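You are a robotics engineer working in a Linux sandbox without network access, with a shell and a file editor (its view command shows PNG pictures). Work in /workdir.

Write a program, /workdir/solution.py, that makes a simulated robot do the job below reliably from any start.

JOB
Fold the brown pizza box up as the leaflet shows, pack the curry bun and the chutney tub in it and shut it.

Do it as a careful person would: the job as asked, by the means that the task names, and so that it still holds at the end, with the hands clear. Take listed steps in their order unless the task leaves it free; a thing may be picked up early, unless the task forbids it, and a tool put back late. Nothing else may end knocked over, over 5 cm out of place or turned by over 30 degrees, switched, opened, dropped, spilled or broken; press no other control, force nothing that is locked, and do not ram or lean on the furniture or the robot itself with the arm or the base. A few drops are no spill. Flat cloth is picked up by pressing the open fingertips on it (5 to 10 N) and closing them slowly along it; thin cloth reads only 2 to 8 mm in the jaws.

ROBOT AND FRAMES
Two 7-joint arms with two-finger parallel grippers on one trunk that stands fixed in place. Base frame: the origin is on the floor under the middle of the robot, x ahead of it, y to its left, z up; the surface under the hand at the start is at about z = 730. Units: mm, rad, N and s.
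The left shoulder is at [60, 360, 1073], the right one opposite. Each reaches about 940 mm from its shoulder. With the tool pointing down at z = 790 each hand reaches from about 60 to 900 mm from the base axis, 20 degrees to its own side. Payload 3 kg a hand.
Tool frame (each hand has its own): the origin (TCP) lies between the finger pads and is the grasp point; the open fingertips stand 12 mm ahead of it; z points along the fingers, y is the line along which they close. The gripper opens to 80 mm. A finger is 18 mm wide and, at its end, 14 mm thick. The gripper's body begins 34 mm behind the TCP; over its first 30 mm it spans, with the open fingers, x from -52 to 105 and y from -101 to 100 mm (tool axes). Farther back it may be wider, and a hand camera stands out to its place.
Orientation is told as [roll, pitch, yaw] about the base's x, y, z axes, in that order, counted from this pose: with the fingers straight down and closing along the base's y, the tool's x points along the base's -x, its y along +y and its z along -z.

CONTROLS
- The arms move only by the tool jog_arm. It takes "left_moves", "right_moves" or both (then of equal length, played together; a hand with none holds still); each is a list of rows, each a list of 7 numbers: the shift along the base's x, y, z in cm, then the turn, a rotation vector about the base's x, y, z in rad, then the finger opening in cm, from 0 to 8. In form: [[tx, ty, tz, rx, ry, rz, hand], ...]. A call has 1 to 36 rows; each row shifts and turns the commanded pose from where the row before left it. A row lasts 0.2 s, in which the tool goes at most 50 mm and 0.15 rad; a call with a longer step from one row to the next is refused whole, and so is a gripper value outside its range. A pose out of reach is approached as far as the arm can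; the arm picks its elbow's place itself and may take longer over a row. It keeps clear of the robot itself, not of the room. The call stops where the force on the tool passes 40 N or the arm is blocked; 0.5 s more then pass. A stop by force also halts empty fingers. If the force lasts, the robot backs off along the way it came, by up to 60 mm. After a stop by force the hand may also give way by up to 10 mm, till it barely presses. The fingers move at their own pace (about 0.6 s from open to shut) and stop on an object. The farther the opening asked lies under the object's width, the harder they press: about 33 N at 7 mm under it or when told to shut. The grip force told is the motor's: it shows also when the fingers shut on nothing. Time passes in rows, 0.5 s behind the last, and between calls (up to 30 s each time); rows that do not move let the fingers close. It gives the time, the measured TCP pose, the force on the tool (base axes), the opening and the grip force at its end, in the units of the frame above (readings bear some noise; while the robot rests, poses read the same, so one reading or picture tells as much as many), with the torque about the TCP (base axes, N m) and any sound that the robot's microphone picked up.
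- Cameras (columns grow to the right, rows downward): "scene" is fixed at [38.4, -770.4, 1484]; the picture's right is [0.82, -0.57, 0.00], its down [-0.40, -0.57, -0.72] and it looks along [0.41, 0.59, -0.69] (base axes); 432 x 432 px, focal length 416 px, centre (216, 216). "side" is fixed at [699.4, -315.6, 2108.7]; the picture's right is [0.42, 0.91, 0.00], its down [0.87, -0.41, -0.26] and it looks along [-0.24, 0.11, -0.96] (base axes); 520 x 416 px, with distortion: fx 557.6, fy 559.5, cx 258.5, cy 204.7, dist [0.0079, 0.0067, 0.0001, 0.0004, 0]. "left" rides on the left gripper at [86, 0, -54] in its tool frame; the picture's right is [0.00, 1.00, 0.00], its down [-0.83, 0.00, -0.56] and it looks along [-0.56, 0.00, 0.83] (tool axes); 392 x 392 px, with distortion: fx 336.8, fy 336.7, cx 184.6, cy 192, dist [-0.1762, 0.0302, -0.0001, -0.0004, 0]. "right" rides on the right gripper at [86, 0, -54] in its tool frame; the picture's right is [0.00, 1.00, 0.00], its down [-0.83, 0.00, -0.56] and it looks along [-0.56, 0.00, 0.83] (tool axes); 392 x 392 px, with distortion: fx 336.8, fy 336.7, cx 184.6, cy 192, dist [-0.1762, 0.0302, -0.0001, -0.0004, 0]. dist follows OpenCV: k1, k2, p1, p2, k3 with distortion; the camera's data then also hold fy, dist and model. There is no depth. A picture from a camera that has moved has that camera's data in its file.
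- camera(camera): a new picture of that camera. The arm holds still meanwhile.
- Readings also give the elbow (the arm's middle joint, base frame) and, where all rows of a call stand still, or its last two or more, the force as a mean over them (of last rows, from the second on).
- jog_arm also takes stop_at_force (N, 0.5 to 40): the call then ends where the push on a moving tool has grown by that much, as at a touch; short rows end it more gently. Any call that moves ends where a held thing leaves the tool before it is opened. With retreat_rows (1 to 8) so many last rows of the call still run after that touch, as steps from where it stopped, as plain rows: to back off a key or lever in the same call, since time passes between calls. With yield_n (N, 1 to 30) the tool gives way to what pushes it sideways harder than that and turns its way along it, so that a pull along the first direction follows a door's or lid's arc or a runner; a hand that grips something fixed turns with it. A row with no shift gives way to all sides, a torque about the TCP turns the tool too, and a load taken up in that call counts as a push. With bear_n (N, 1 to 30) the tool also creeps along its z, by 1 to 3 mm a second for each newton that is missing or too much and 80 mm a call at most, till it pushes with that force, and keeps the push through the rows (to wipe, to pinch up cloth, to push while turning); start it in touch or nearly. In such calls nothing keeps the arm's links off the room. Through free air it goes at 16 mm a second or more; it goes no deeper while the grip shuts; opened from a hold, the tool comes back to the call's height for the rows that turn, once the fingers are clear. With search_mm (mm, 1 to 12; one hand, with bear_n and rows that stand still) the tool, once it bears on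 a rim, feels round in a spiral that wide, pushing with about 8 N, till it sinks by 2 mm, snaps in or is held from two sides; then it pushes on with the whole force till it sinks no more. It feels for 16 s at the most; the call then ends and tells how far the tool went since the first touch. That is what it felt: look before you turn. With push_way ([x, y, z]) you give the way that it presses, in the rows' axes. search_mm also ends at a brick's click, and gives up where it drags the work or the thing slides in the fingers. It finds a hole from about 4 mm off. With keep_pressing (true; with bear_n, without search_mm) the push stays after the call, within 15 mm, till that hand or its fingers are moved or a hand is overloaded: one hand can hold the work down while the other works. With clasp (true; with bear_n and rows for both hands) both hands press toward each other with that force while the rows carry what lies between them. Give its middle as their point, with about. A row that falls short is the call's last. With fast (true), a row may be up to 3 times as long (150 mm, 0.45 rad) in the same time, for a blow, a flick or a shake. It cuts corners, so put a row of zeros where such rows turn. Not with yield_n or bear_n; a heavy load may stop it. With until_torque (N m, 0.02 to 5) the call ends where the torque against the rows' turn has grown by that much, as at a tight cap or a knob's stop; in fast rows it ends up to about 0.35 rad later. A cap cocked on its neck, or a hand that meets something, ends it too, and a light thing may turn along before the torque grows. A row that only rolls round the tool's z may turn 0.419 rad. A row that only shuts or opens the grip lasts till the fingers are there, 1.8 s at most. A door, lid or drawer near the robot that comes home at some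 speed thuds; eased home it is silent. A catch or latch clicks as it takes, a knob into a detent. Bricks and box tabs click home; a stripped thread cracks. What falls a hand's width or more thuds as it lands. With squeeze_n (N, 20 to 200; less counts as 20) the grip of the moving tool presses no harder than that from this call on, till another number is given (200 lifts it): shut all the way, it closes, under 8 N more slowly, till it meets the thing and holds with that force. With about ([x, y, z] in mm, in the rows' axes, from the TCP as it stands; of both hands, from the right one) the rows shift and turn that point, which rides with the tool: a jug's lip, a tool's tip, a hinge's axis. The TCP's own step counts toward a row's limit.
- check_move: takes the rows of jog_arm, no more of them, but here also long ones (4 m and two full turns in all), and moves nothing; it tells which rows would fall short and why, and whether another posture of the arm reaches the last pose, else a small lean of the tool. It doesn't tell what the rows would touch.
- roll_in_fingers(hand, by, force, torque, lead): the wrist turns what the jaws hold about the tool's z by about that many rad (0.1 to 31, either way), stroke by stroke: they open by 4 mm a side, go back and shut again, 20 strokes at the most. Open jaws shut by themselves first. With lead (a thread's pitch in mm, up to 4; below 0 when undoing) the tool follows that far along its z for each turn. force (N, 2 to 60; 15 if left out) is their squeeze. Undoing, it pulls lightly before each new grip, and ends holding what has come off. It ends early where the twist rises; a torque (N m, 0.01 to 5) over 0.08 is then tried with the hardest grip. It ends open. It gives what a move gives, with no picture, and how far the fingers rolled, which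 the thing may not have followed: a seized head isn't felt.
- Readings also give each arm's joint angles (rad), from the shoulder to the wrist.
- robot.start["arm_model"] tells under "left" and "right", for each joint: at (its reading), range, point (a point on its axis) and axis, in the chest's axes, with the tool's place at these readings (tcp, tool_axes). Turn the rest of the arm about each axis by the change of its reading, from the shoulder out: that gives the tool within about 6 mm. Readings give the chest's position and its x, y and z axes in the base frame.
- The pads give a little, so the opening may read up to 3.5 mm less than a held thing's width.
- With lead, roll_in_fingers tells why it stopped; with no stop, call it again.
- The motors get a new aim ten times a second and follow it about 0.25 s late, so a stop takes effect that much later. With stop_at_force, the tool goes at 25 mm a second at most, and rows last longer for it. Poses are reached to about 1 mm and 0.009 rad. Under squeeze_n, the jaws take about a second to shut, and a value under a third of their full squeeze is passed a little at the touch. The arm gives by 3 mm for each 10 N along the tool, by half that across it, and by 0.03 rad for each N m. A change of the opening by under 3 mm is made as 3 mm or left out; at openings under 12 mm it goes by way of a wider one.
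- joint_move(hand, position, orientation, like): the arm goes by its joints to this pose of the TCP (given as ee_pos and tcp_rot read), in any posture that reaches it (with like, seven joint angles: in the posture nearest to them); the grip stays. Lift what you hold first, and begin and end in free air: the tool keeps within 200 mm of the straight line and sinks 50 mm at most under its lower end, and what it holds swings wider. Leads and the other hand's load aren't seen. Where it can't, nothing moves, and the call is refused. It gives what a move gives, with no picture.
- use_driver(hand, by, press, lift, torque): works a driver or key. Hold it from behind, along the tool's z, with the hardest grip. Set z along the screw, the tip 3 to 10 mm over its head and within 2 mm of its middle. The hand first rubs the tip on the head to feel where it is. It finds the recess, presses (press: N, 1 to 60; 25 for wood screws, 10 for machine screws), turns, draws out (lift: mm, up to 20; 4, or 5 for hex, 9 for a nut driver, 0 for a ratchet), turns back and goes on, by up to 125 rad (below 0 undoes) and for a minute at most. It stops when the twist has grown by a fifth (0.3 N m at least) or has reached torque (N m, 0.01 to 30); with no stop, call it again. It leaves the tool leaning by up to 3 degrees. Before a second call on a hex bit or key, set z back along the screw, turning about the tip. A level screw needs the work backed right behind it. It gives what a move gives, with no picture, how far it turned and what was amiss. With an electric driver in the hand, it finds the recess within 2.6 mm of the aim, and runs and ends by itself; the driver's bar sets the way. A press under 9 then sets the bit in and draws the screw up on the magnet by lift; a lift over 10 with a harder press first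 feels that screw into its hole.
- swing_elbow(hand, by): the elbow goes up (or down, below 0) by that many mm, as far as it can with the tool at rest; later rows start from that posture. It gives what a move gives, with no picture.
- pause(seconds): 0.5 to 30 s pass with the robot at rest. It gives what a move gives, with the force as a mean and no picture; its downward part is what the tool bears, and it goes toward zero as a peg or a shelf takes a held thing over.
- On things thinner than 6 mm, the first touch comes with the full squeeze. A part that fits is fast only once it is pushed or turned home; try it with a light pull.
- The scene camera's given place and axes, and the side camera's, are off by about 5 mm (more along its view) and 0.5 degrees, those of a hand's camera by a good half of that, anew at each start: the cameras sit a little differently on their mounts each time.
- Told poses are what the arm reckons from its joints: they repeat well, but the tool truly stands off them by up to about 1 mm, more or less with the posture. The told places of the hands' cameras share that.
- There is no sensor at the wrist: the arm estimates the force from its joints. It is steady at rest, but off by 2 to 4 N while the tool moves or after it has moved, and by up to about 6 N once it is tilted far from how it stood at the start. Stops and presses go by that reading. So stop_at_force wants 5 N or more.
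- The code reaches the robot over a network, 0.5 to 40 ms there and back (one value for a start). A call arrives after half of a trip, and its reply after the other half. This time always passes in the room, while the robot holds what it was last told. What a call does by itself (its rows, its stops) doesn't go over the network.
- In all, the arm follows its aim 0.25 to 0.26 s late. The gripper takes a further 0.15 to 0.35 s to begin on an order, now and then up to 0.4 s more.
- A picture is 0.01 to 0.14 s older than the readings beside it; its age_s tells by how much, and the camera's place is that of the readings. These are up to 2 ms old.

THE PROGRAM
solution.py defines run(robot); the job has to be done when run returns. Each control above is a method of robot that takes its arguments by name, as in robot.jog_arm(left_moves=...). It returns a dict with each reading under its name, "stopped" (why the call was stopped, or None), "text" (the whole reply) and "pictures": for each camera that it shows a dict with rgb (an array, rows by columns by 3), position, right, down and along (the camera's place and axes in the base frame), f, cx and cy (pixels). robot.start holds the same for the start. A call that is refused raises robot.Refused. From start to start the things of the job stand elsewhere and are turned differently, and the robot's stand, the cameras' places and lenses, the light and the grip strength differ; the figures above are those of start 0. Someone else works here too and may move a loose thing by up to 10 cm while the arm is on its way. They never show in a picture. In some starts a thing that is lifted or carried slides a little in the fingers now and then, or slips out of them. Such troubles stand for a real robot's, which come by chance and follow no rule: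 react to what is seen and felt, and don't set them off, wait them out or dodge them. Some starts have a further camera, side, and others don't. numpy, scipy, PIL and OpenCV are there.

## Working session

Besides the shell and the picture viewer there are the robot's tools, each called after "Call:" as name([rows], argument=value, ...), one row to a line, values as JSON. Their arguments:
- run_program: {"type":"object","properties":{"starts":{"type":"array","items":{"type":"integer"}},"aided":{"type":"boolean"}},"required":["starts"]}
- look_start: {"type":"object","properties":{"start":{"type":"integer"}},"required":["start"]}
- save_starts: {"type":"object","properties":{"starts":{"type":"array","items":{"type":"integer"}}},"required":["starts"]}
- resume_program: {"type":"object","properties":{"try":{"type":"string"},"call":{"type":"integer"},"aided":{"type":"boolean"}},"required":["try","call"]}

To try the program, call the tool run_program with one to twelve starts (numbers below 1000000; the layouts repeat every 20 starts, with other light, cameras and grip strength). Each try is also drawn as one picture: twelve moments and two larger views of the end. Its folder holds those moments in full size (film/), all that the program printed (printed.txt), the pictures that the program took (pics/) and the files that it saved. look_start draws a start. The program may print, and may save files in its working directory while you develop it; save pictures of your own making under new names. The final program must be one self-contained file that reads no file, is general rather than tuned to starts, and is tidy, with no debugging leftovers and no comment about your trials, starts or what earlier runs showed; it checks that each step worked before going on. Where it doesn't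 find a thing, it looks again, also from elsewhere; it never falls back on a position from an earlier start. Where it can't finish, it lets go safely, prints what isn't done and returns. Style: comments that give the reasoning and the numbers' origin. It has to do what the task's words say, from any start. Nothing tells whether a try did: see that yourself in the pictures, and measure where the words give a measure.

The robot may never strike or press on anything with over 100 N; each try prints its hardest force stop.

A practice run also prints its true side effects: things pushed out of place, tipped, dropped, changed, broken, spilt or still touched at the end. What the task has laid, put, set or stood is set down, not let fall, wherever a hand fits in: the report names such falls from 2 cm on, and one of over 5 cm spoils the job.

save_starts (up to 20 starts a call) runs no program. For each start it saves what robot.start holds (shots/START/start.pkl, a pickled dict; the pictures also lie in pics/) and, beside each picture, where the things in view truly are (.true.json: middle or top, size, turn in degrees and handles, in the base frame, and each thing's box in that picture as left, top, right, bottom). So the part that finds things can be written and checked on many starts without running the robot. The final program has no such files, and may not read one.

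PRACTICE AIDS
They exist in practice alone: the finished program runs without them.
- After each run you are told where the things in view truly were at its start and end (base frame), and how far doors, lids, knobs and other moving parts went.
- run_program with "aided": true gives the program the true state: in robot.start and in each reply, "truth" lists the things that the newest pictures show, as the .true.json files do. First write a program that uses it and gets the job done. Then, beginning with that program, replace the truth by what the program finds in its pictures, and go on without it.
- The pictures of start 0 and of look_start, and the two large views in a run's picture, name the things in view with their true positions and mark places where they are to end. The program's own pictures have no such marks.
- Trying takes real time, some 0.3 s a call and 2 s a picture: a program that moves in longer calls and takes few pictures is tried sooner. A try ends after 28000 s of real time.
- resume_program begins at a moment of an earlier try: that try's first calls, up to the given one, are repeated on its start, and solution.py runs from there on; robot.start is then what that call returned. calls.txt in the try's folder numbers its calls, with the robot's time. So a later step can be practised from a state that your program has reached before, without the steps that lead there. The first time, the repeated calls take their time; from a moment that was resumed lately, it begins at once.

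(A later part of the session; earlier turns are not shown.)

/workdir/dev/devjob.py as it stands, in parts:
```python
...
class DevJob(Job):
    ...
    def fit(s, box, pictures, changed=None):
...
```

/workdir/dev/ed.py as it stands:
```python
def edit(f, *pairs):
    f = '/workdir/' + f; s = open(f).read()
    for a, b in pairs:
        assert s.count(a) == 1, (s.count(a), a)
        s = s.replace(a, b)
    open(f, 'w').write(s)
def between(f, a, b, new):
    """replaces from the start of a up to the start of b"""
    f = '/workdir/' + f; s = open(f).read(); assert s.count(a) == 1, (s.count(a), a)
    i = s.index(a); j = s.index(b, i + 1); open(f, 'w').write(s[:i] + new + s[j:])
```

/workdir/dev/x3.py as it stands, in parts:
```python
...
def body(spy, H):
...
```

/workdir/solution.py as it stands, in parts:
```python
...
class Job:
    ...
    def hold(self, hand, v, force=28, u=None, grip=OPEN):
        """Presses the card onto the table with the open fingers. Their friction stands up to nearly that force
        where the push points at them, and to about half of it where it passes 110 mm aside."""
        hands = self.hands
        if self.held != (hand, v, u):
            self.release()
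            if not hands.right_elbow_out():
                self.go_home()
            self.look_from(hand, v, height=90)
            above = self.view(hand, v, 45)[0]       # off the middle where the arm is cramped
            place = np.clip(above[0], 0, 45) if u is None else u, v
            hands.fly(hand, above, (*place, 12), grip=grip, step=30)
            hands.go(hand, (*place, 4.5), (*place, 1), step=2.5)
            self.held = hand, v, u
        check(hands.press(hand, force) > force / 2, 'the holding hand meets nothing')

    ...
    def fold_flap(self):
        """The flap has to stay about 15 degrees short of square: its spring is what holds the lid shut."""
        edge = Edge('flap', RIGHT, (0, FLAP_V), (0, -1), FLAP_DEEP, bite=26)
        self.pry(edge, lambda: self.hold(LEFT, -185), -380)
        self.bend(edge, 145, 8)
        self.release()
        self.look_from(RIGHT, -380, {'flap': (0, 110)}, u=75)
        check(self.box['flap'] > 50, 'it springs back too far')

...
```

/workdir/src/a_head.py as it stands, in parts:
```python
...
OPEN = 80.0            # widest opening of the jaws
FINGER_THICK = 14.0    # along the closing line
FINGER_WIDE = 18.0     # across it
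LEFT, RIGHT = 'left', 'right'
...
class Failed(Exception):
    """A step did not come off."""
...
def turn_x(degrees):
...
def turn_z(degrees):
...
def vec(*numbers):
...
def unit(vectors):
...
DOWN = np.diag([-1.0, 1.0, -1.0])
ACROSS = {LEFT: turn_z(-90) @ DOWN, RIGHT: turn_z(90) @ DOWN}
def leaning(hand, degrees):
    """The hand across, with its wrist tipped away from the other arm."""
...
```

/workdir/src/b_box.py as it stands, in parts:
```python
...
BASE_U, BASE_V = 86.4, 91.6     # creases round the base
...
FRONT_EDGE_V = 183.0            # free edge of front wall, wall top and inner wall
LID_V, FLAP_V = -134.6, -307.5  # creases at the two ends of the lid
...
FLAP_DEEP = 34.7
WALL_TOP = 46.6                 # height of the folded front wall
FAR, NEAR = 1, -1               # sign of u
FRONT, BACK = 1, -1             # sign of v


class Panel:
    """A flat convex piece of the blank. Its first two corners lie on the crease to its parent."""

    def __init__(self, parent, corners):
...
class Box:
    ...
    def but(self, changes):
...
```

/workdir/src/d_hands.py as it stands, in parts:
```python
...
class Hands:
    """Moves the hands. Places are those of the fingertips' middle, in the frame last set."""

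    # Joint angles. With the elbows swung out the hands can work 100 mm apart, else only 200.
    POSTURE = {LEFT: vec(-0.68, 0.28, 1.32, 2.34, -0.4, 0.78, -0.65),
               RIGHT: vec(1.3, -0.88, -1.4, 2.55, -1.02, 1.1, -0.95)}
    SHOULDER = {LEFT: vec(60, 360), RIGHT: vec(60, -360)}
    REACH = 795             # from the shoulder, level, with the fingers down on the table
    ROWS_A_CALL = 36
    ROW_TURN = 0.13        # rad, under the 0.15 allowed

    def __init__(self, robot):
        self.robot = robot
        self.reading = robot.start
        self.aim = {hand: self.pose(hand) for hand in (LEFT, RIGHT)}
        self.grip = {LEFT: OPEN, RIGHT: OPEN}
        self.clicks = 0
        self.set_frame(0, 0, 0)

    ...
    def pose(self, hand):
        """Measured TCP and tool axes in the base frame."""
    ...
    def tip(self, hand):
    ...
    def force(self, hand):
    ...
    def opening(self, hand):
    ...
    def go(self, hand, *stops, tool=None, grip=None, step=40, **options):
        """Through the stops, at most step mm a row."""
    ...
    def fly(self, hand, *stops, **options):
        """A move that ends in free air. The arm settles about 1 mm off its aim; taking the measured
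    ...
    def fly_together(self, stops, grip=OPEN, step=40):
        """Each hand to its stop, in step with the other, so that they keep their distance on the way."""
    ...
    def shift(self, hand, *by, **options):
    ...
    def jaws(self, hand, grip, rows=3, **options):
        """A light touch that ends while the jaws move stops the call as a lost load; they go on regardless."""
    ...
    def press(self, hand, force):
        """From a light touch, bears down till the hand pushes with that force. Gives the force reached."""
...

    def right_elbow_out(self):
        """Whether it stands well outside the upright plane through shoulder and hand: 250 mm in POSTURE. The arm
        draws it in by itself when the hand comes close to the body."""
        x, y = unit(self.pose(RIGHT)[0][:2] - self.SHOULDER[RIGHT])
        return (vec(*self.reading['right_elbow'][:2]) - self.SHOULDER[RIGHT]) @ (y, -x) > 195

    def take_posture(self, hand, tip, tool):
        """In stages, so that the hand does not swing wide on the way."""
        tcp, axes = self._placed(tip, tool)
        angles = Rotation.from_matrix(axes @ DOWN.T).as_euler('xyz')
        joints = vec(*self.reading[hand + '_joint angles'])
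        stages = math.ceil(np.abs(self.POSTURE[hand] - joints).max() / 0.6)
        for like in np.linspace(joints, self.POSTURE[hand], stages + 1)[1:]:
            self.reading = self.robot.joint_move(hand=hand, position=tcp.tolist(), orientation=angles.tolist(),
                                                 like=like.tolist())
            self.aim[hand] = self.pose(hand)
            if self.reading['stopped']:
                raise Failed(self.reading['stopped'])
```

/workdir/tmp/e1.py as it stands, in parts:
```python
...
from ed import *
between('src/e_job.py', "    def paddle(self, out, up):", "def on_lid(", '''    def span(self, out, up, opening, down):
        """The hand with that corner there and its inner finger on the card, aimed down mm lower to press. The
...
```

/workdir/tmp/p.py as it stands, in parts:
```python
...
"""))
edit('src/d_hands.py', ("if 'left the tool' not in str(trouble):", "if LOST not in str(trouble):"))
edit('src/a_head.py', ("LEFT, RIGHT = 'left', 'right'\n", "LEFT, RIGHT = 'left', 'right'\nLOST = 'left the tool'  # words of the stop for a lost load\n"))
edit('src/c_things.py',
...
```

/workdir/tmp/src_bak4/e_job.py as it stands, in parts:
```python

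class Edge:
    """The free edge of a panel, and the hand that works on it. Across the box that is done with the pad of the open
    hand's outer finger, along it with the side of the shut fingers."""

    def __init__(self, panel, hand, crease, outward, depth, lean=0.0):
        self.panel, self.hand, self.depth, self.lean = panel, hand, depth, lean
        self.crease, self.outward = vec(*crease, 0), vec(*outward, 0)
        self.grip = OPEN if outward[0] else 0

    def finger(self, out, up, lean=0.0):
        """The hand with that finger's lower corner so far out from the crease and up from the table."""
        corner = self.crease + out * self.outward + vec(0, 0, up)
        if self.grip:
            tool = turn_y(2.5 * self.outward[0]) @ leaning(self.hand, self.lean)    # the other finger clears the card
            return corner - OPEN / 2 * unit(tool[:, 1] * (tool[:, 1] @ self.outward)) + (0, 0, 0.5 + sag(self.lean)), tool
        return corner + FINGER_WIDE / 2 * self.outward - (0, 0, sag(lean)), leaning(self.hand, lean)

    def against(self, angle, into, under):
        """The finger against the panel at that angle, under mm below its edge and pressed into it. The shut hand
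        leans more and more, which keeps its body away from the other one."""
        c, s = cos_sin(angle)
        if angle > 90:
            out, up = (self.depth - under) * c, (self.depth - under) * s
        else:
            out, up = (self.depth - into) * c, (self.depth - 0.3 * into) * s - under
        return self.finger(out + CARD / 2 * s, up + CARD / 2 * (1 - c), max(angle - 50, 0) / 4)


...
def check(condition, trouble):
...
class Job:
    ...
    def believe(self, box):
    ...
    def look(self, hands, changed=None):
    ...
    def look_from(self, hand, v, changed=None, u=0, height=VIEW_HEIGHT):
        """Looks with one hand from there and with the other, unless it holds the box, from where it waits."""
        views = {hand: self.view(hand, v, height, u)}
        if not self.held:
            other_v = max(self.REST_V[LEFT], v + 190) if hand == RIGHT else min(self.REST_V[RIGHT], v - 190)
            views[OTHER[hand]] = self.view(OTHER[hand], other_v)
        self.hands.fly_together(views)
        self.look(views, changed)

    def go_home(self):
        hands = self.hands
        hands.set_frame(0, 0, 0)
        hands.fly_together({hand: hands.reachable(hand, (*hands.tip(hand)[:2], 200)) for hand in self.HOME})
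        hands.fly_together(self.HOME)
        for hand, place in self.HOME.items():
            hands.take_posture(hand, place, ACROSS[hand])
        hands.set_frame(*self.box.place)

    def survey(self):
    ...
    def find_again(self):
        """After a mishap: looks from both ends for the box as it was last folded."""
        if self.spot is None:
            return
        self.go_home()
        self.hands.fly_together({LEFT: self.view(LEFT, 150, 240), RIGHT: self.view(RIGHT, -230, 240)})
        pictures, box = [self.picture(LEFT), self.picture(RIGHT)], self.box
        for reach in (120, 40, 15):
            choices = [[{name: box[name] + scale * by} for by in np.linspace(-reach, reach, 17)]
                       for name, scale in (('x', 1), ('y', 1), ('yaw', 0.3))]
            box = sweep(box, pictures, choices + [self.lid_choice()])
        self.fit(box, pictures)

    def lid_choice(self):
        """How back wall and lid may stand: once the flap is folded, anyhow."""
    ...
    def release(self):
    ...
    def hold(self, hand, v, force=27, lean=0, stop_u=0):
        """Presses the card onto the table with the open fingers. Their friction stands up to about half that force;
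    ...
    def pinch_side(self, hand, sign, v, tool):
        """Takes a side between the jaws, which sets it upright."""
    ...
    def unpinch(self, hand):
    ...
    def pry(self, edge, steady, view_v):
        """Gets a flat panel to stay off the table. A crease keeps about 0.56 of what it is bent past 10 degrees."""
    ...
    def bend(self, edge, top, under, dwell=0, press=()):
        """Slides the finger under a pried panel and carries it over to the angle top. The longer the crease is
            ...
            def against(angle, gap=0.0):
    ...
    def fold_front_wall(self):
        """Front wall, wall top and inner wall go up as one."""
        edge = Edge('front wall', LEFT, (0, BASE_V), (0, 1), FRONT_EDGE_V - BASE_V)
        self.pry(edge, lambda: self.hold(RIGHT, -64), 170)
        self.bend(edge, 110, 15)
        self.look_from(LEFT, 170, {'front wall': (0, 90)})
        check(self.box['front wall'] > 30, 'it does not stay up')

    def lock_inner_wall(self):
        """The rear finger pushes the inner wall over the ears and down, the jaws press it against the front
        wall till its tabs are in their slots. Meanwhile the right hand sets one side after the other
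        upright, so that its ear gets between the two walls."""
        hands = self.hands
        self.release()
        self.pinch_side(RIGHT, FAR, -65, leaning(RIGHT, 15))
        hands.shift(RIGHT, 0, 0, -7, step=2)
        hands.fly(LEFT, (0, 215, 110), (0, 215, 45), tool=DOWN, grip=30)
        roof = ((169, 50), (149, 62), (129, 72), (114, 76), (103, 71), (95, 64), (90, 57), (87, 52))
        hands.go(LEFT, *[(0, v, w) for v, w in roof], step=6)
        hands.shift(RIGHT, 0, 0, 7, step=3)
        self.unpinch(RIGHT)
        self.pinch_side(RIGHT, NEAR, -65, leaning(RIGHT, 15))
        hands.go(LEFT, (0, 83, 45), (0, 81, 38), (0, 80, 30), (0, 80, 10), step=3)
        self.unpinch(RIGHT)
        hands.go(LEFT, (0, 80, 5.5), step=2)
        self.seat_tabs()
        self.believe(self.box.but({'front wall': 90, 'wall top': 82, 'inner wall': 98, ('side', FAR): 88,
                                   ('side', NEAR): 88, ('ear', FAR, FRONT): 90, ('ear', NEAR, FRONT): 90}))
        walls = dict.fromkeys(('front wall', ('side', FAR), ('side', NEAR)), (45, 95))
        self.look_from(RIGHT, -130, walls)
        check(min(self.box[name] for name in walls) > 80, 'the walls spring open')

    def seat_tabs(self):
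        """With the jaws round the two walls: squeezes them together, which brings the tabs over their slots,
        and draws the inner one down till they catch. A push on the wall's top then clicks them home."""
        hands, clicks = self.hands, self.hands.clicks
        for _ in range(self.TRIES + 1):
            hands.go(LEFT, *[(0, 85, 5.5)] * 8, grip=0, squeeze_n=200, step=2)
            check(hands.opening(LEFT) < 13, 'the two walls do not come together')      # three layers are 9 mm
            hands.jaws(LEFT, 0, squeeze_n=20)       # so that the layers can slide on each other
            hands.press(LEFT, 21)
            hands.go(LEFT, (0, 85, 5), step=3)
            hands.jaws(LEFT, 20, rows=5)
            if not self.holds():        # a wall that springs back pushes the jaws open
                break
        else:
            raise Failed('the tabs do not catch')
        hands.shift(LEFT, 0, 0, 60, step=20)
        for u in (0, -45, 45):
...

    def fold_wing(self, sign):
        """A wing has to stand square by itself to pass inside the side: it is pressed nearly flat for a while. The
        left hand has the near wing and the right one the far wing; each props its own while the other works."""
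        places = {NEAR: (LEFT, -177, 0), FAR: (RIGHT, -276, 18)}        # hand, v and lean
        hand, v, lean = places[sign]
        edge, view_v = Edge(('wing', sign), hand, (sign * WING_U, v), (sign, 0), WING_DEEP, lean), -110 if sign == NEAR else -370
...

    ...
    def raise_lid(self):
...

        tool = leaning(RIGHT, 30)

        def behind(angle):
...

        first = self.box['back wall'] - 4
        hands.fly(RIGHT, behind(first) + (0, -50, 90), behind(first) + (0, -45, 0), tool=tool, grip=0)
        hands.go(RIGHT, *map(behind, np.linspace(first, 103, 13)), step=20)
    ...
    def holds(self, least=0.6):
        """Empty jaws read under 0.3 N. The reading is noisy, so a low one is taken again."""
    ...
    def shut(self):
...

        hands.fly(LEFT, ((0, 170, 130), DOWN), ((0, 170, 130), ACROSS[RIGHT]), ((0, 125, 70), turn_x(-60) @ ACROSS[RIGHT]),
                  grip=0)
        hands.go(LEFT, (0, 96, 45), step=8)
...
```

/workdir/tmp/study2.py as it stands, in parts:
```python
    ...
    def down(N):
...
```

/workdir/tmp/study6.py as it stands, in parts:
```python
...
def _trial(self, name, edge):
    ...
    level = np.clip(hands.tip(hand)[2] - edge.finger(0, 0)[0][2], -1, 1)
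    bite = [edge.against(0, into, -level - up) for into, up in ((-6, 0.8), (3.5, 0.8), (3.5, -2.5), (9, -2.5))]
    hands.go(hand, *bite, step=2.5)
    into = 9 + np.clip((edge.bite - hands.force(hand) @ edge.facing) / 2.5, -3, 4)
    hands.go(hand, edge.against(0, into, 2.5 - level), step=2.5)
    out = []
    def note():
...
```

```bash
cd /workdir; cp -r src tmp/src_bak5; cat > tmp/e2.py <<'EOF'
exec(open('/workdir/dev/ed.py').read())
edit('src/a_head.py', ("FINGER_THICK = 14.0 ", "NARROW = 14.0          # fingers that are shut tight jar the arm when they are pushed sideways\nFINGER_THICK = 14.0 "))
between('src/e_job.py', 'class Edge:', '    def against(self, angle, into, under):', '''class Edge:
    """The free edge of a panel, and the hand that works on it. Where its jaws close across the edge, or are turned by
    some degrees to it, the pad of the open hand's outer finger does the work, else the side of both fingers. A slanted
    edge is pushed square to itself: by slant mm along v for each mm inward."""

    def __init__(self, panel, hand, crease, outward, depth, slant=0.0, turn=0):
        self.panel, self.hand, self.depth, self.slant, self.turn = panel, hand, depth, slant, turn
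        self.crease, self.outward = vec(*crease, 0), vec(*outward, 0)
        self.facing = unit(self.outward + (0, slant, 0))
        self.grip = OPEN if outward[0] or turn else NARROW

    def finger(self, out, up, into=0.0, lean=0.0):
        """The hand with that finger's lower corner so far out from the crease and up from the table."""
        corner = self.crease + out * self.outward + vec(0, -self.slant * into, up + 0.5)
        if self.grip == NARROW:
            tool, aside = leaning(self.hand, lean), 0
        else:       # tipped by 2.5 degrees, the other finger clears the card
            tool = turn_z(self.turn) @ ACROSS[self.hand]
            outer = np.sign(tool[:, 1] @ self.outward)
            tool, aside = tool @ turn_x(2.5 * outer), outer * OPEN / 2
        return corner - tool @ vec(-FINGER_WIDE / 2 * abs(self.outward[1]), aside, 0), tool

''')
edit('src/e_job.py',
("under mm below its edge and pressed into it. The shut hand\n        leans", "under mm below its edge and pressed into it. The narrow hand\n        leans"),
("""        friction. That takes about 14 N on the edge.\"\"\"""", """        friction. That takes about 14 N on the edge; the held box stands up to 21.\"\"\""""),
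("""(3.5, -2.5), (9, -2.5))]
        hands.go(hand, *bite, step=2.5)
        into = 9 + np.clip((edge.bite - hands.force(hand) @ edge.facing) / 2.5, -3, 4)     # the arms give 1 mm for 2.5 N
        hands.go(hand, edge.against(0, into, 2.5 - level), step=2.5)
""", """(3.5, -2.5), (6, -2.5))]
        hands.go(hand, *bite, step=2.5)
        into = 6
        for _ in range(2):      # the arms give 1 mm for 2 to 4 N
            into += np.clip((21 - hands.force(hand) @ edge.facing) / 2.8, -3, 4)
            hands.go(hand, edge.against(0, into, 2.5 - level), step=2.5)
"""),
("""        edge = Edge('front wall', LEFT, (0, BASE_V), (0, 1), FRONT_EDGE_V - BASE_V)
        self.pry(edge, lambda: self.hold(RIGHT, -64), 170)
        self.bend(edge, 110, 15)
""", """        depth = FRONT_EDGE_V - BASE_V
        self.pry(Edge('front wall', LEFT, (12, BASE_V), (0, 1), depth, turn=20), lambda: self.hold(RIGHT, -64), 170)
        self.bend(Edge('front wall', LEFT, (0, BASE_V), (0, 1), depth), 110, 15)
"""),
("""        edge = Edge('flap', RIGHT, (0, FLAP_V), (0, -1), FLAP_DEEP, bite=26)
        self.pry(edge, lambda: self.hold(LEFT, -185), -380)
        self.bend(edge, 145, 8)
""", """        self.hands.swing = Hands.SLIGHT_SWING
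        self.pry(Edge('flap', RIGHT, (35, FLAP_V), (0, -1), FLAP_DEEP, turn=-20), lambda: self.hold(LEFT, -185), -380)
        self.bend(Edge('flap', RIGHT, (0, FLAP_V), (0, -1), FLAP_DEEP), 145, 8)
"""),
("""            if not hands.right_elbow_out():
                self.go_home()
            self.look_from(hand, v, height=90)
""", """            if hands.elbow_drawn_in():
                self.go_home()
            self.look_from(hand, v, height=90)
"""),
("""        self.hands.fly_together(views)
        self.look(views, changed)
""", """        self.hands.fly_together(views)
        if not self.held:
            self.hands.limit_swing()
        self.look(views, changed)
"""),
("""            hands.take_posture(hand, place, ACROSS[hand])
""", """            hands.take_posture(hand, place, ACROSS[hand])
        hands.limit_swing()
"""))
between('src/d_hands.py', '    def right_elbow_out(self):', '    def take_posture', '''    def elbow_drawn_in(self):
        """The right arm does that by itself when its hand comes close to the body."""
        x, y = unit(self.pose(RIGHT)[0][:2] - self.SHOULDER[RIGHT])
        return (vec(*self.reading['right_elbow'][:2]) - self.SHOULDER[RIGHT]) @ (y, -x) < self.swing - 50

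    def limit_swing(self):
        """Raises the right elbow where it has drifted farther out than it needs to be: a wall may stand there."""
        excess = self.SHOULDER[RIGHT][1] - self.reading['right_elbow'][1] - self.swing
        if excess > 5:
            self.reading = self.robot.swing_elbow(hand=RIGHT, by=1.3 * excess)
            self.aim[RIGHT] = self.pose(RIGHT)

''')
edit('src/d_hands.py',
("""    SHOULDER = {LEFT""", """    FULL_SWING, SLIGHT_SWING = 245, 190     # how far the right elbow then stands out; enough for hands 150 mm apart
    SHOULDER = {LEFT"""),
("        self.clicks = 0\n", "        self.swing = self.FULL_SWING\n        self.clicks = 0\n"))

between('src/e_job.py', '    def lock_inner_wall(self):', '    def fold_wing(self, sign):', '''    def lock_inner_wall(self):
        """The inner wall goes over the ears and down, till its tabs are in their slots."""
        walls = dict.fromkeys(('front wall', ('side', FAR), ('side', NEAR)), (30, 95))
        self.release()
        if self.box['wall top']:        # it has been over before, and may have sprung back
            self.look_from(RIGHT, -130, walls)
        if self.box['front wall'] > 75:
            self.hands.fly(LEFT, (0, 78, 110), (0, 78, 60), tool=DOWN, grip=40)
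            self.hands.go(LEFT, (0, 78, 10), step=5)
        else:
            self.tuck_inner_wall()
        self.believe(self.box.but({'front wall': 90, 'wall top': 82, 'inner wall': 98, ('side', FAR): 88,
                                   ('side', NEAR): 88, ('ear', FAR, FRONT): 90, ('ear', NEAR, FRONT): 90}))
        self.seat_tabs()
        self.look_from(RIGHT, -130, walls)
        check(min(self.box[name] for name in walls) > 80, 'the walls spring open')

    def tuck_inner_wall(self):
        """The rear finger pushes the inner wall over and down. Meanwhile the right hand sets one side after the other
        upright, so that its ear gets between the two walls."""
        hands = self.hands
        self.pinch_side(RIGHT, FAR, -65, leaning(RIGHT, 15))
        hands.shift(RIGHT, 0, 0, -7, step=2)
        hands.fly(LEFT, (0, 215, 110), (0, 215, 45), tool=DOWN, grip=30)
        roof = ((169, 50), (149, 62), (129, 72), (114, 76), (103, 71), (95, 64), (90, 57), (87, 52))
        if self.box['wall top']:        # bent before, it stands lower
            roof = ((140, 42), (125, 44), (105, 50), (95, 52), (87, 52))
        hands.go(LEFT, *[(0, v, w) for v, w in roof], step=6)
        hands.shift(RIGHT, 0, 0, 7, step=3)
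        self.unpinch(RIGHT)
        self.pinch_side(RIGHT, NEAR, -65, leaning(RIGHT, 15))
        hands.go(LEFT, (0, 83, 45), (0, 81, 38), (0, 80, 30), (0, 80, 10), step=3)
        self.unpinch(RIGHT)

    def seat_tabs(self):
        """With the jaws round the two walls: squeezes them together, which brings the tabs over their slots,
        and draws the inner one down till they catch. A push on the wall's top then clicks them home."""
        hands, both = self.hands, self.hands.clicks + 2
        for _ in range(self.TRIES + 1):
            hands.go(LEFT, (0, 80, 7.5), step=3)
            hands.go(LEFT, *[(0, 85, 7.5)] * 8, grip=0, squeeze_n=200, step=2)
            check(hands.opening(LEFT) < 13, 'the two walls do not come together')      # three layers are 9 mm
            hands.jaws(LEFT, 0, squeeze_n=20)       # the layers then slide on each other from about 24 N on
            hands.press(LEFT, 30)
            hands.go(LEFT, hands.tip(LEFT), step=3)
            hands.jaws(LEFT, 20, rows=5)
            if self.holds():        # a wall that springs back pushes the jaws open
                continue
            hands.go(LEFT, (0, 85, 65), step=20)
            for u in (0, -45, 45):
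                if hands.clicks < both:
                    hands.fly(LEFT, (u, 88, 56), grip=0)
                    hands.go(LEFT, (u, 88, WALL_TOP - 1), step=2)
                    firm = hands.press(LEFT, 22) > 15 and abs(hands.tip(LEFT)[2] - WALL_TOP) < 3
                    hands.go(LEFT, (u, 88, 65), step=10)
                    check(firm, 'the wall has sprung open')
            if hands.clicks >= both:
                return
            hands.fly(LEFT, (0, 78, 65), (0, 78, 60), grip=40)
            hands.go(LEFT, (0, 78, 10), step=5)
        raise Failed('the tabs do not click home')

''')
EOF
python3 tmp/e2.py; ./mk final; grep -n "'wall top'\|'inner wall'" src/e_job.py
```

```text
406:        if self.box['wall top']:        # it has been over before, and may have sprung back
413:        self.believe(self.box.but({'front wall': 90, 'wall top': 82, 'inner wall': 98, ('side', FAR): 88,
427:        if self.box['wall top']:        # bent before, it stands lower
```

```bash
cd /workdir; cat > tmp/e2.py <<'EOF'
exec(open('/workdir/dev/ed.py').read())
between('src/e_job.py', '    def lock_inner_wall(self):', '    def tuck_inner_wall', '''    def lock_inner_wall(self):
        """The inner wall goes over the ears and down, till its tabs are in their slots."""
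        self.release()
        if self.box['front wall'] > 75:
            self.straddle_walls()
        else:
            self.tuck_inner_wall()
        self.believe(self.box.but(LOCKED))
        self.seat_tabs()
        walls = dict.fromkeys(('front wall', ('side', FAR), ('side', NEAR)), (45, 95))
        self.look_from(RIGHT, -130, walls)
        check(min(self.box[name] for name in walls) > 80, 'the walls spring open')

    def straddle_walls(self):
        self.hands.fly(LEFT, (0, 80, max(self.hands.tip(LEFT)[2], 65)), (0, 80, 60), tool=DOWN, grip=40)
        self.hands.go(LEFT, (0, 80, 7.5), step=5)

''')
edit('src/e_job.py',
("((140, 42), (125, 44), (105, 50), (95, 52), (87, 52))", "((160, 30), (140, 38), (128, 44), (118, 52), (99, 53), (87, 52))"),
("""(0, 80, 10), step=3)
        self.unpinch(RIGHT)
""", """(0, 80, 10), step=3)
        self.unpinch(RIGHT)
"""),
("            hands.go(LEFT, (0, 80, 7.5), step=3)\n", ""),
("(0, 80, 30), (0, 80, 10), step=3)", "(0, 80, 30), (0, 80, 7.5), step=3)"),
("""            hands.fly(LEFT, (0, 78, 65), (0, 78, 60), grip=40)
            hands.go(LEFT, (0, 78, 10), step=5)
""", "            self.straddle_walls()\n"),
("choices + [self.lid_choice()])\n        self.fit(box, pictures)", "choices + [self.lid_choice(), [LOCKED, SPRUNG] if box['wall top'] else [{}]])\n        self.fit(box, pictures)"))
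edit('src/b_box.py', ("FRONT, BACK = 1, -1             # sign of v\n", """FRONT, BACK = 1, -1             # sign of v
# Angles with the inner wall locked, and after it has sprung out again.
LOCKED = {'front wall': 90, 'wall top': 82, 'inner wall': 98, ('side', FAR): 88, ('side', NEAR): 88,
          ('ear', FAR, FRONT): 90, ('ear', NEAR, FRONT): 90}
SPRUNG = dict(zip(LOCKED, (46, 47, 54, 72, 72, 73, 73)))
"""))
EOF
python3 tmp/e2.py; sed -i 's/job.hands.__dict__.update(STATE\[.hands.\])/job.hands.__dict__.update(STATE["hands"])/' dev/devjob.py; ./mk tries=2 run=089_start26 after=far_wing
```

```text
resume 089_start26 call 281
```

Call:
resume_program(try="089_start26", call=281, aided=true)

```text
start 26: the program ran to its end; ended at 749 s after 115 calls; force stops 1, the hardest at 40 N; side effects: none; picture: runs/091_start26/film.png
truly, at the start (base frame, mm): brown pizza box middle [565.0, -227.0, 731.0], turned 141.0 degrees; curry bun middle [608.0, 188.0, 757.0], turned 1.0 degrees; brown pizza box inside top [564.0, -229.0, 733.0], turned 141.0 degrees; chutney tub middle [610.0, 78.0, 756.0], turned 1.0 degrees; serving board middle [609.0, 148.0, 736.0], turned 1.0 degrees; brown pizza box left back ear middle [580.0, -383.0, 731.0], turned to 0.0 degrees (shut 90.0, open 0.0); brown pizza box back wall middle [495.0, -316.0, 731.0], turned to -0.0 degrees (shut 90.0, open 0.0); brown pizza box left lid wing middle [503.0, -464.0, 731.0], turned to 0.0 degrees (shut 90.0, open 0.0); brown pizza box lid middle [428.0, -400.0, 731.0], turned to -0.0 degrees (shut 90.0, open 0.0); brown pizza box left side middle [650.0, -295.0, 731.0], turned to 0.0 degrees (shut 90.0, open 0.0); brown pizza box right back ear middle [411.0, -248.0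, 731.0], turned to 0.0 degrees (shut 90.0, open 0.0); brown pizza box right lid wing middle [349.0, -341.0, 731.0], turned to 0.0 degrees (shut 90.0, open 0.0); brown pizza box lid flap middle [363.0, -481.0, 731.0], turned to 0.0 degrees (shut 90.0, open 0.0); brown pizza box right front ear middle [553.0, -70.0, 731.0], turned to 0.0 degrees (shut 90.0, open 0.0); brown pizza box right side middle [481.0, -160.0, 731.0], turned to 0.0 degrees (shut 90.0, open 0.0); brown pizza box front wall middle [636.0, -139.0, 731.0], turned to -0.0 degrees (shut 90.0, open 0.0)
truly, at the end (base frame, mm): brown pizza box middle [486.0, -55.0, 731.0], turned 180.0 degrees; curry bun middle [463.0, -60.0, 748.0], turned -1.0 degrees; brown pizza box inside top [486.0, -57.0, 733.0], turned 180.0 degrees; chutney tub middle [528.0, -61.0, 747.0], turned 0.0 degrees; brown pizza box wall top middle [487.0, 34.0, 775.0], turned to 83.6 degrees (shut 90.0, open 0.0); brown pizza box front wall middle [487.0, 37.0, 753.0], turned to 89.3 degrees (shut 90.0, open 0.0); brown pizza box back wall middle [486.0, -147.0, 753.0], turned to 87.5 degrees (shut 90.0, open 0.0); brown pizza box inner wall middle [486.0, 30.0, 754.0], turned to 95.4 degrees (shut 90.0, open 0.0); brown pizza box lid flap middle [486.0, 25.0, 757.0], turned to 87.1 degrees (shut 90.0, open 0.0); brown pizza box left front ear middle [546.0, 33.0, 753.0], turned to 89.5 degrees (shut 90.0, open 0.0); brown pizza box right front ear middle [427.0, 34.0, 753.0], turned to 89.5 degrees (shut 90.0, open 0.0); brown pizza box left back ear middle [548.0, -143.0, 753.0], turned to 90.3 degrees (shut 90.0, open 0.0); brown pizza box right back ear middle [423.0, -143.0, 753.0], turned to 90.0 degrees (shut 90.0, open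 0.0); serving board middle [609.0, 149.0, 736.0], turned 0.0 degrees; brown pizza box lid middle [486.0, -62.0, 775.0], turned to 92.5 degrees (shut 90.0, open 0.0); brown pizza box left lid wing middle [568.0, -59.0, 758.0], turned to 90.2 degrees (shut 90.0, open 0.0)
truly, parts that move: brown pizza box left back ear turns from 90 (shut) to 0 (open) degrees: 0 at the start, 0 to 163.1 on the way, 90.3 at the end; brown pizza box back wall turns from 90 (shut) to 0 (open) degrees: -0 at the start, -0.3 to 90.8 on the way, 87.5 at the end; brown pizza box left lid wing turns from 90 (shut) to 0 (open) degrees: 0 at the start, 0 to 155.3 on the way, 90.2 at the end; brown pizza box lid turns from 90 (shut) to 0 (open) degrees: -0 at the start, -1 to 92.5 on the way, 92.5 at the end; brown pizza box left side turns from 90 (shut) to 0 (open) degrees: 0 at the start, 0 to 116.2 on the way, 88.7 at the end; brown pizza box right back ear turns from 90 (shut) to 0 (open) degrees: 0 at the start, 0 to 160 on the way, 90 at the end; brown pizza box right lid wing turns from 90 (shut) to 0 (open) degrees: 0 at the start, 0 to 164 on the way, 98.1 at the end; brown pizza box lid flap turns from 90 (shut) to 0 (open) degrees: 0 at the start, 0 to 140.3 on the way, 87.1 at the end
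The box is folded, packed and shut.
```

```bash
cd /workdir; ./lg 091_start26 . 210 | grep -v -E "rise|wait$"
```

```text
== fold the flap t=527 elbows [array([ 324.,  243., 1226.]), array([ 233., -582., 1239.])]
[282] release R(-9.1 -268.3 6.6) F(0 -1 1) ELBOW -579
[284] look_from L(1.3 -184.2 91.5) F(2 -2 0) R(0.3 -375.1 169.4) F(1 -0 2)
[285] limit_swing R(-0.1 -374.6 169.3) F(1 1 0)
    fit 0.88 0.5s err(-0.8 -0.4 -0.0) Rfe 90/0 Rbe 105/95
[288] hold L(-0.8 -185.6 11.0) F(3 -4 -2)
[289] hold L(0.7 -185.6 3.4) F(-1 -1 3)
[290] press L(1.1 -186.0 3.2) F(-4 3 18) box<487 -55 731 0/0>
[291] press L(1.9 -186.7 3.0) F(-3 4 23)
[292] press L(1.9 -186.7 3.0) F(-4 5 24)
[293] press L(1.9 -186.7 3.0) F(-4 6 27)
[294] descend L(2.0 -186.9 3.0) F(-5 5 26) R(-5.8 -344.7 10.5) F(1 -1 2)
[295] drag_up L(2.1 -187.0 3.0) F(-4 5 26) R(-5.1 -342.6 2.3) F(-0 -1 6)
[296] drag_up L(2.1 -187.0 3.0) F(-4 5 26) R(-5.3 -336.8 2.3) F(-3 -14 7) g79.9/1.0N
[297] drag_up L(2.1 -187.0 3.0) F(-4 6 26) R(-5.2 -336.5 2.3) F(-2 -16 6)
[298] drag_up L(2.3 -186.6 3.0) F(-4 6 27) R(-4.5 -335.7 2.3) F(-1 -21 6) g79.9/1.1N
[299] drag_up L(2.4 -186.1 3.2) F(-4 6 27) R(-5.2 -317.4 23.8) F(0 -1 2) fl=15
[300] drag_up L(2.5 -186.2 3.2) F(-3 6 26) R(-5.4 -346.5 37.3) F(1 1 -0)
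[302] look_from L(2.7 -186.5 3.2) F(-3 6 27) R(-0.3 -379.4 170.7) F(0 2 1)
    fit 0.96 0.4s err(0.2 -1.2 0.1) Rfe 90/0 Rbe 105/95 fl 14/15
[304] descend L(0.5 -185.0 3.0) F(-4 5 26) R(0.2 -359.2 8.8) F(1 0 2)
[305] bend L(0.5 -185.1 3.0) F(-3 4 26) R(0.6 -295.2 15.9) F(-1 -2 5) ELBOW -615 fl=140
[306] bend L(0.6 -185.1 3.0) F(-2 3 25) R(0.6 -349.6 64.7) F(1 -1 1) fl=71
[307] release L(-0.8 -183.7 3.5) F(3 -4 2)
[309] look_from L(-0.9 169.9 170.1) F(2 -5 -3) R(75.6 -380.7 169.2) F(1 1 0)
    fit 0.83 1.4s err(0.6 -1.0 0.2) Rbe 104/95 Rw 92/98 fl 61/71
== raise back wall and lid t=568 elbows [array([ 207.,  392., 1363.]), array([ 162., -511., 1344.])]
[312] go_home L(485.9 112.5 200.1) F(3 -2 -3) R(563.0 -438.0 199.8) F(-2 1 0)
[313] go_home L(469.3 59.9 199.8) F(2 -2 -1) R(480.9 -368.9 200.6) F(1 -1 1)
[314] take_posture L(470.0 60.3 199.9) F(1 -2 0)
[315] take_posture R(480.0 -369.9 200.4) F(1 -2 1)
[316] limit_swing R(480.0 -369.6 200.3) F(0 0 0)
[317] look_from L(-0.2 54.7 90.6) F(1 -1 -3) R(-0.6 -300.6 169.8) F(0 1 2)
    fit 0.77 0.4s err(1.3 -1.1 -0.2) Rbe 104/95
[320] hold L(-0.3 55.1 12.2) F(2 -2 -1)
[321] hold L(0.6 54.8 3.3) F(1 -1 7)
[322] press L(0.6 54.8 3.3) F(-1 1 12)
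[323] press L(0.6 54.7 3.2) F(-2 2 15)
[324] raise_lid L(1.4 54.0 3.2) F(-1 1 14) R(82.2 -274.0 63.6) F(1 -1 2)
[325] raise_lid L(1.4 54.0 3.1) F(-1 0 14) R(82.1 -261.7 13.8) F(-0 0 0)
[326] raise_lid L(1.5 53.9 3.1) F(-1 -0 14) R(81.4 -261.9 13.6) F(1 -1 -0) g2.6/17.6N Lw=90
[327] raise_lid L(1.8 53.2 3.1) F(0 -2 14) R(81.7 -244.1 77.6) F(3 2 3) g2.6/17.3N lid=4 box<487 -57 731 0/0>
[328] raise_lid L(1.8 53.2 3.1) F(0 -3 14) R(81.3 -245.0 76.7) F(-0 0 2) lid=-1
[329] raise_lid L(1.8 53.2 3.1) F(0 -2 14) R(81.6 -242.8 126.3) F(1 0 1)
[330] look_from L(1.8 53.3 3.1) F(-1 -2 14) R(-1.2 -300.5 170.4) F(0 0 0) bw=17
    fit 0.71 0.5s err(1.2 -2.5 -0.2) Rbe 104/95 bw 17/17
[332] raise_lid L(0.9 56.7 3.1) F(-1 -2 14) R(0.9 -341.8 40.8) F(1 -1 -0) ELBOW -668
[333] raise_lid L(1.0 56.7 3.1) F(-0 -3 14) R(-0.5 -65.3 197.2) F(1 -3 -2) bw=91 lid=11
[334] wait L(1.2 56.9 3.1) F(0 -2 14)
[335] raise_lid L(1.2 56.9 3.1) F(1 -2 12) R(-0.6 -306.5 172.8) F(1 -0 -0) bw=42 lid=-0
[336] release L(-0.7 59.1 10.9) F(2 -3 -3)
[338] look_from L(0.4 169.4 171.0) F(-2 -4 -2) R(-0.1 -320.2 200.1) F(2 0 0)
[339] limit_swing R(-0.1 -320.3 200.6) F(1 1 -0)
    fit 0.71 1.1s err(0.5 0.4 0.2) Rbe 104/95 bw 42/42 Rw 92/98
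== pack the curry bun t=645 elbows [array([ 201.,  379., 1367.]), array([  90., -527., 1352.])]
[342] search L(593.2 207.2 149.6) F(0 -3 -1)
[344] hover L(19.6 0.8 85.5) F(-0 -1 -1)
[346] take L(0.6 -0.0 50.4) F(3 3 -1)
[347] touch_down L(0.2 -0.4 12.4) F(4 1 1) STOP stopped in row 17 (left hand): the force on the tool changed by as much as was asked; the commanded pose now l
[348] take L(0.1 -0.0 16.4) F(2 2 -2)
[349] take L(-0.0 -0.0 16.4) F(2 2 -2)
[350] take L(-0.0 -0.0 16.3) F(2 2 -2) g46.2/1.6N STOP stopped in row 3 (left hand): the held thing left the tool; the commanded pose is now the measured one
[352] carry L(-0.6 -0.4 69.2) F(1 1 -3) g46.5/2.1N bun<607 189 810 1/0>
[353] carry L(-24.1 -6.0 71.5) F(1 -1 -2) g46.5/2.0N bun<463 -62 812 0/0>
[354] carry L(-24.2 -4.7 11.8) F(-0 -3 -0) g46.5/1.6N bun<463 -61 752 0/0>
[355] carry L(-23.3 -4.9 7.6) F(2 -2 -1) g46.5/2.2N bun<464 -61 748 0/0>
[356] pack L(-23.3 -4.9 7.6) F(2 -2 -1)
[357] pack L(-23.7 -4.6 90.0) F(1 -3 -4)
[358] pack L(-0.6 29.9 149.9) F(-1 -4 -2)
    fit 0.73 0.7s err(0.5 -0.8 0.1) Rbe 104/95
== pack the chutney tub t=671 elbows [array([ 277.,  333., 1315.]), array([  90., -527., 1352.])]
[361] search L(608.8 92.0 150.2) F(0 -3 -1)
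[363] hover L(19.2 0.1 85.6) F(-0 -2 -1)
[365] take L(0.6 0.7 49.8) F(1 -1 -1)
[366] touch_down L(0.5 0.3 12.5) F(2 -2 1) STOP stopped in row 17 (left hand): the force on the tool changed by as much as was asked; the commanded pose now l
[367] take L(0.2 0.1 17.1) F(1 -2 -2)
[368] take L(0.2 0.1 17.1) F(1 -2 -2)
[369] take L(0.2 0.1 17.1) F(1 -2 -2) g42.9/18.7N
[371] carry L(-0.4 0.2 70.4) F(1 -4 -3) g42.9/18.2N tub<609 79 810 1/0>
[372] carry L(40.3 -5.4 71.5) F(1 -1 -2) g42.9/19.0N tub<529 -62 811 1/1>
[373] carry L(39.3 -4.8 12.8) F(3 -3 -2) g42.9/18.7N tub<528 -61 752 1/0>
[374] carry L(39.9 -5.4 8.3) F(2 -2 -0) g42.9/19.2N tub<529 -62 748 1/0>
[375] pack L(39.9 -5.3 8.3) F(2 -2 -0)
[376] pack L(40.2 -4.6 89.4) F(1 -3 -2)
[377] pack L(-0.1 30.7 149.1) F(2 -4 -2)
    fit 0.69 0.6s err(-0.2 -1.4 0.0) Rbe 103/95
== shut the box t=701 elbows [array([ 280.,  334., 1313.]), array([  90., -526., 1352.])]
[380] shut L(-1.4 124.9 69.9) F(1 -3 -1)
[381] shut L(0.7 96.6 44.9) F(-2 -4 0)
[382] shut R(0.1 -328.6 92.4) F(2 -2 1)
[383] shut R(0.6 -69.8 74.7) F(1 0 1) bw=91 lid=52 box<487 -55 731 0/0> bun<463 -59 748 -1/0>
[384] shut R(0.9 -70.3 66.1) F(1 -1 1) lid=58
[385] shut R(0.6 -56.4 50.7) F(1 -2 2) lid=74
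[386] shut L(0.1 95.4 56.9) F(1 -2 -1) fl=83
[387] shut L(0.8 84.3 56.8) F(-0 -2 0) bw=87 lid=80 fl=96 bun<463 -61 748 -1/0>
[388] shut R(0.5 -56.2 43.4) F(1 -5 3) Lbe=91 Rbe=91 lid=85 fl=90 box<486 -57 731 0/0>
[389] shut L(0.2 126.0 58.5) F(1 -5 -2) box<486 -55 731 0/0>
[390] shut R(0.5 -54.0 32.4) F(-0 -1 3) lid=92 fl=87
[391] shut R(0.7 -57.4 46.8) F(1 1 -1)
[392] shut R(-0.2 -110.8 129.6) F(2 -0 1)
[393] shut L(0.2 170.5 150.1) F(1 -3 -2)
[394] shut L(0.7 201.0 109.5) F(1 -3 0) R(0.3 -199.8 108.5) F(1 1 2)
    fit 0.47 1.1s err(2.3 1.2 0.3) Rbe 103/90 lid 89/92
real time 471 s
```

View /workdir/runs/091_start26/film.png

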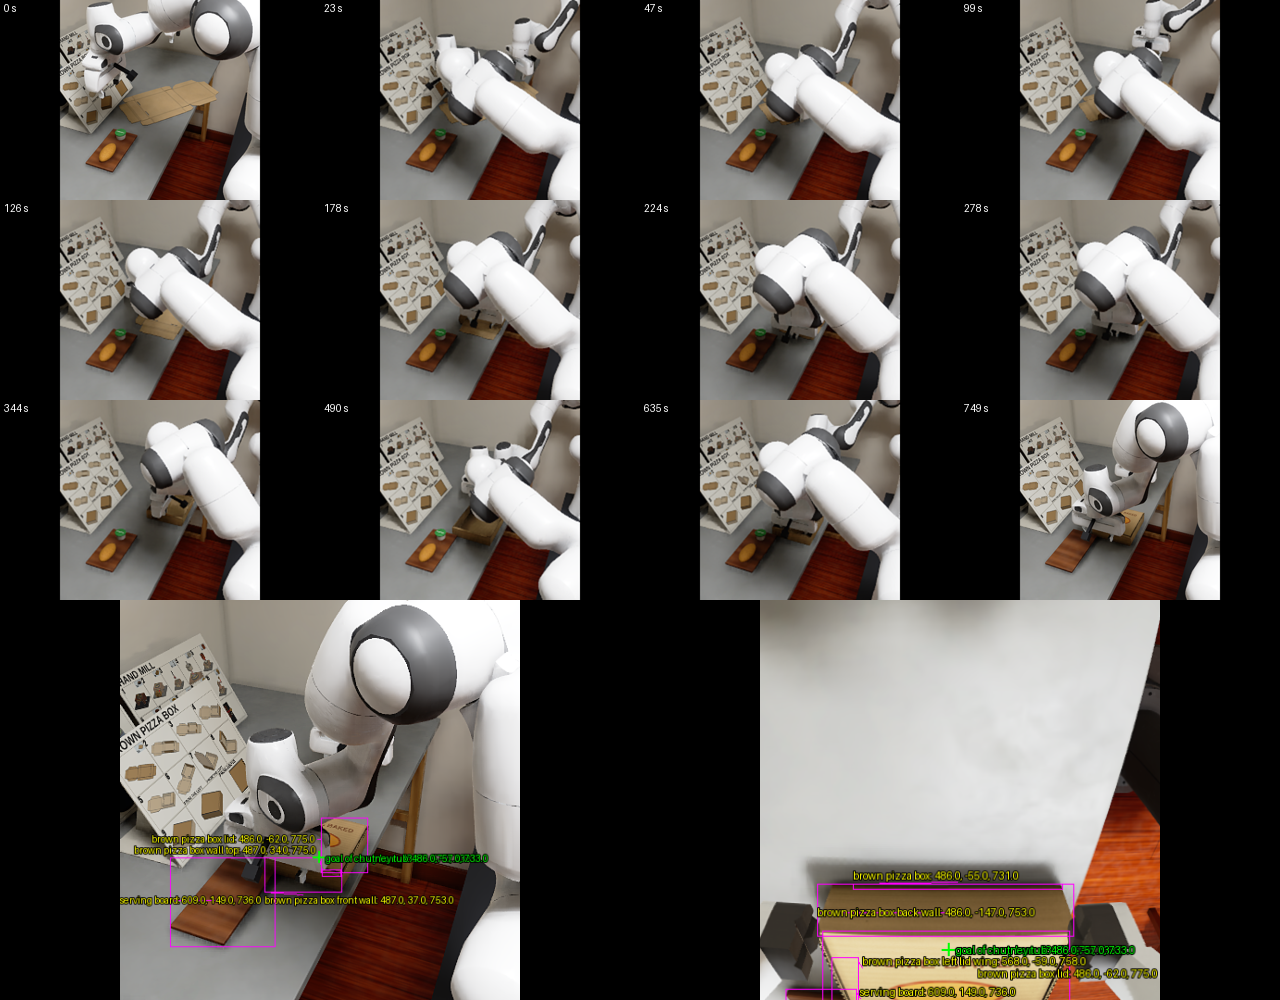

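```bash
cd /workdir; cat > tmp/e2.py <<'EOF'
exec(open('/workdir/dev/ed.py').read())
between('src/d_hands.py', '    def elbow_drawn_in(self):', '    def take_posture', '''    def extra_swing(self):
        """How much farther than wanted the right elbow stands out of the upright plane through shoulder and hand. It
        drifts outward with the moves, and the arm draws it in when the hand comes close to the body."""
        x, y = unit(self.pose(RIGHT)[0][:2] - self.SHOULDER[RIGHT])
        return (vec(*self.reading['right_elbow'][:2]) - self.SHOULDER[RIGHT]) @ (y, -x) - self.swing

    def limit_swing(self):
        """A wall may stand on the right, little beyond the full swing."""
        if self.extra_swing() > 10:
            rise = math.sqrt(max(self.ELBOW_ARM ** 2 - (self.swing + self.extra_swing()) ** 2, 100 ** 2))
            self.reading = self.robot.swing_elbow(hand=RIGHT, by=math.sqrt(self.ELBOW_ARM ** 2 - self.swing ** 2) - rise)
            self.aim[RIGHT] = self.pose(RIGHT)

''')
edit('src/d_hands.py', ("    FULL_SWING, SLIGHT_SWING = 245, 190     # how far the right elbow then stands out; enough for hands 150 mm apart\n",
"""    FULL_SWING, HALF_SWING, LEAST_SWING = 245, 175, 70      # of the right elbow: in that posture, and for more distance
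    ELBOW_ARM = 310         # radius of the elbow's swing
"""))
edit('src/e_job.py', ("if hands.elbow_drawn_in():", "if hands.extra_swing() < -50:"), ("Hands.SLIGHT_SWING", "Hands.HALF_SWING"),
("""        hands = self.hands
        self.hold(LEFT, 55, force=16)
""", """        hands = self.hands
        hands.swing = Hands.LEAST_SWING
        self.hold(LEFT, 55, force=16)
"""),
("behind(first) + (0, -45, 0), tool=tool, grip=0)", "behind(first) + (0, -45, 0), tool=tool, grip=NARROW)"),
("""turn_x(-60) @ ACROSS[RIGHT]),
                  grip=0)""", """turn_x(-60) @ ACROSS[RIGHT]),
                  grip=NARROW)"""))
EOF
python3 tmp/e2.py; python3 - <<'EOF'
import numpy as np
S=np.array([60,-360,1073])
for e in [(233,-582,1239),(162,-511,1344),(90,-527,1352),(223,-610,1205),(63,-353,1400),(-18,-610,1269),(202,-627,1195)]:
    print(np.linalg.norm(np.array(e)-S))
EOF
grep -n "limit_swing" runs/091_start26/log.txt; ./mk tries=3
```

```text
326.7552600953809
326.56699159590517
326.5424934062947
326.3326523656497
327.08867299250824
327.10854467592253
326.09354486098005
5:[285] limit_swing R(-0.1 -374.6 169.3) F(1 1 0)
40:[316] limit_swing R(480.0 -369.6 200.3) F(0 0 0)
65:[339] limit_swing R(-0.1 -320.3 200.6) F(1 1 -0)
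```

```bash
cd /workdir; sed -i 's/ELBOW_ARM = 310 /ELBOW_ARM = 290 /' src/d_hands.py; ./mk tries=3
```

```text
(no output)
```

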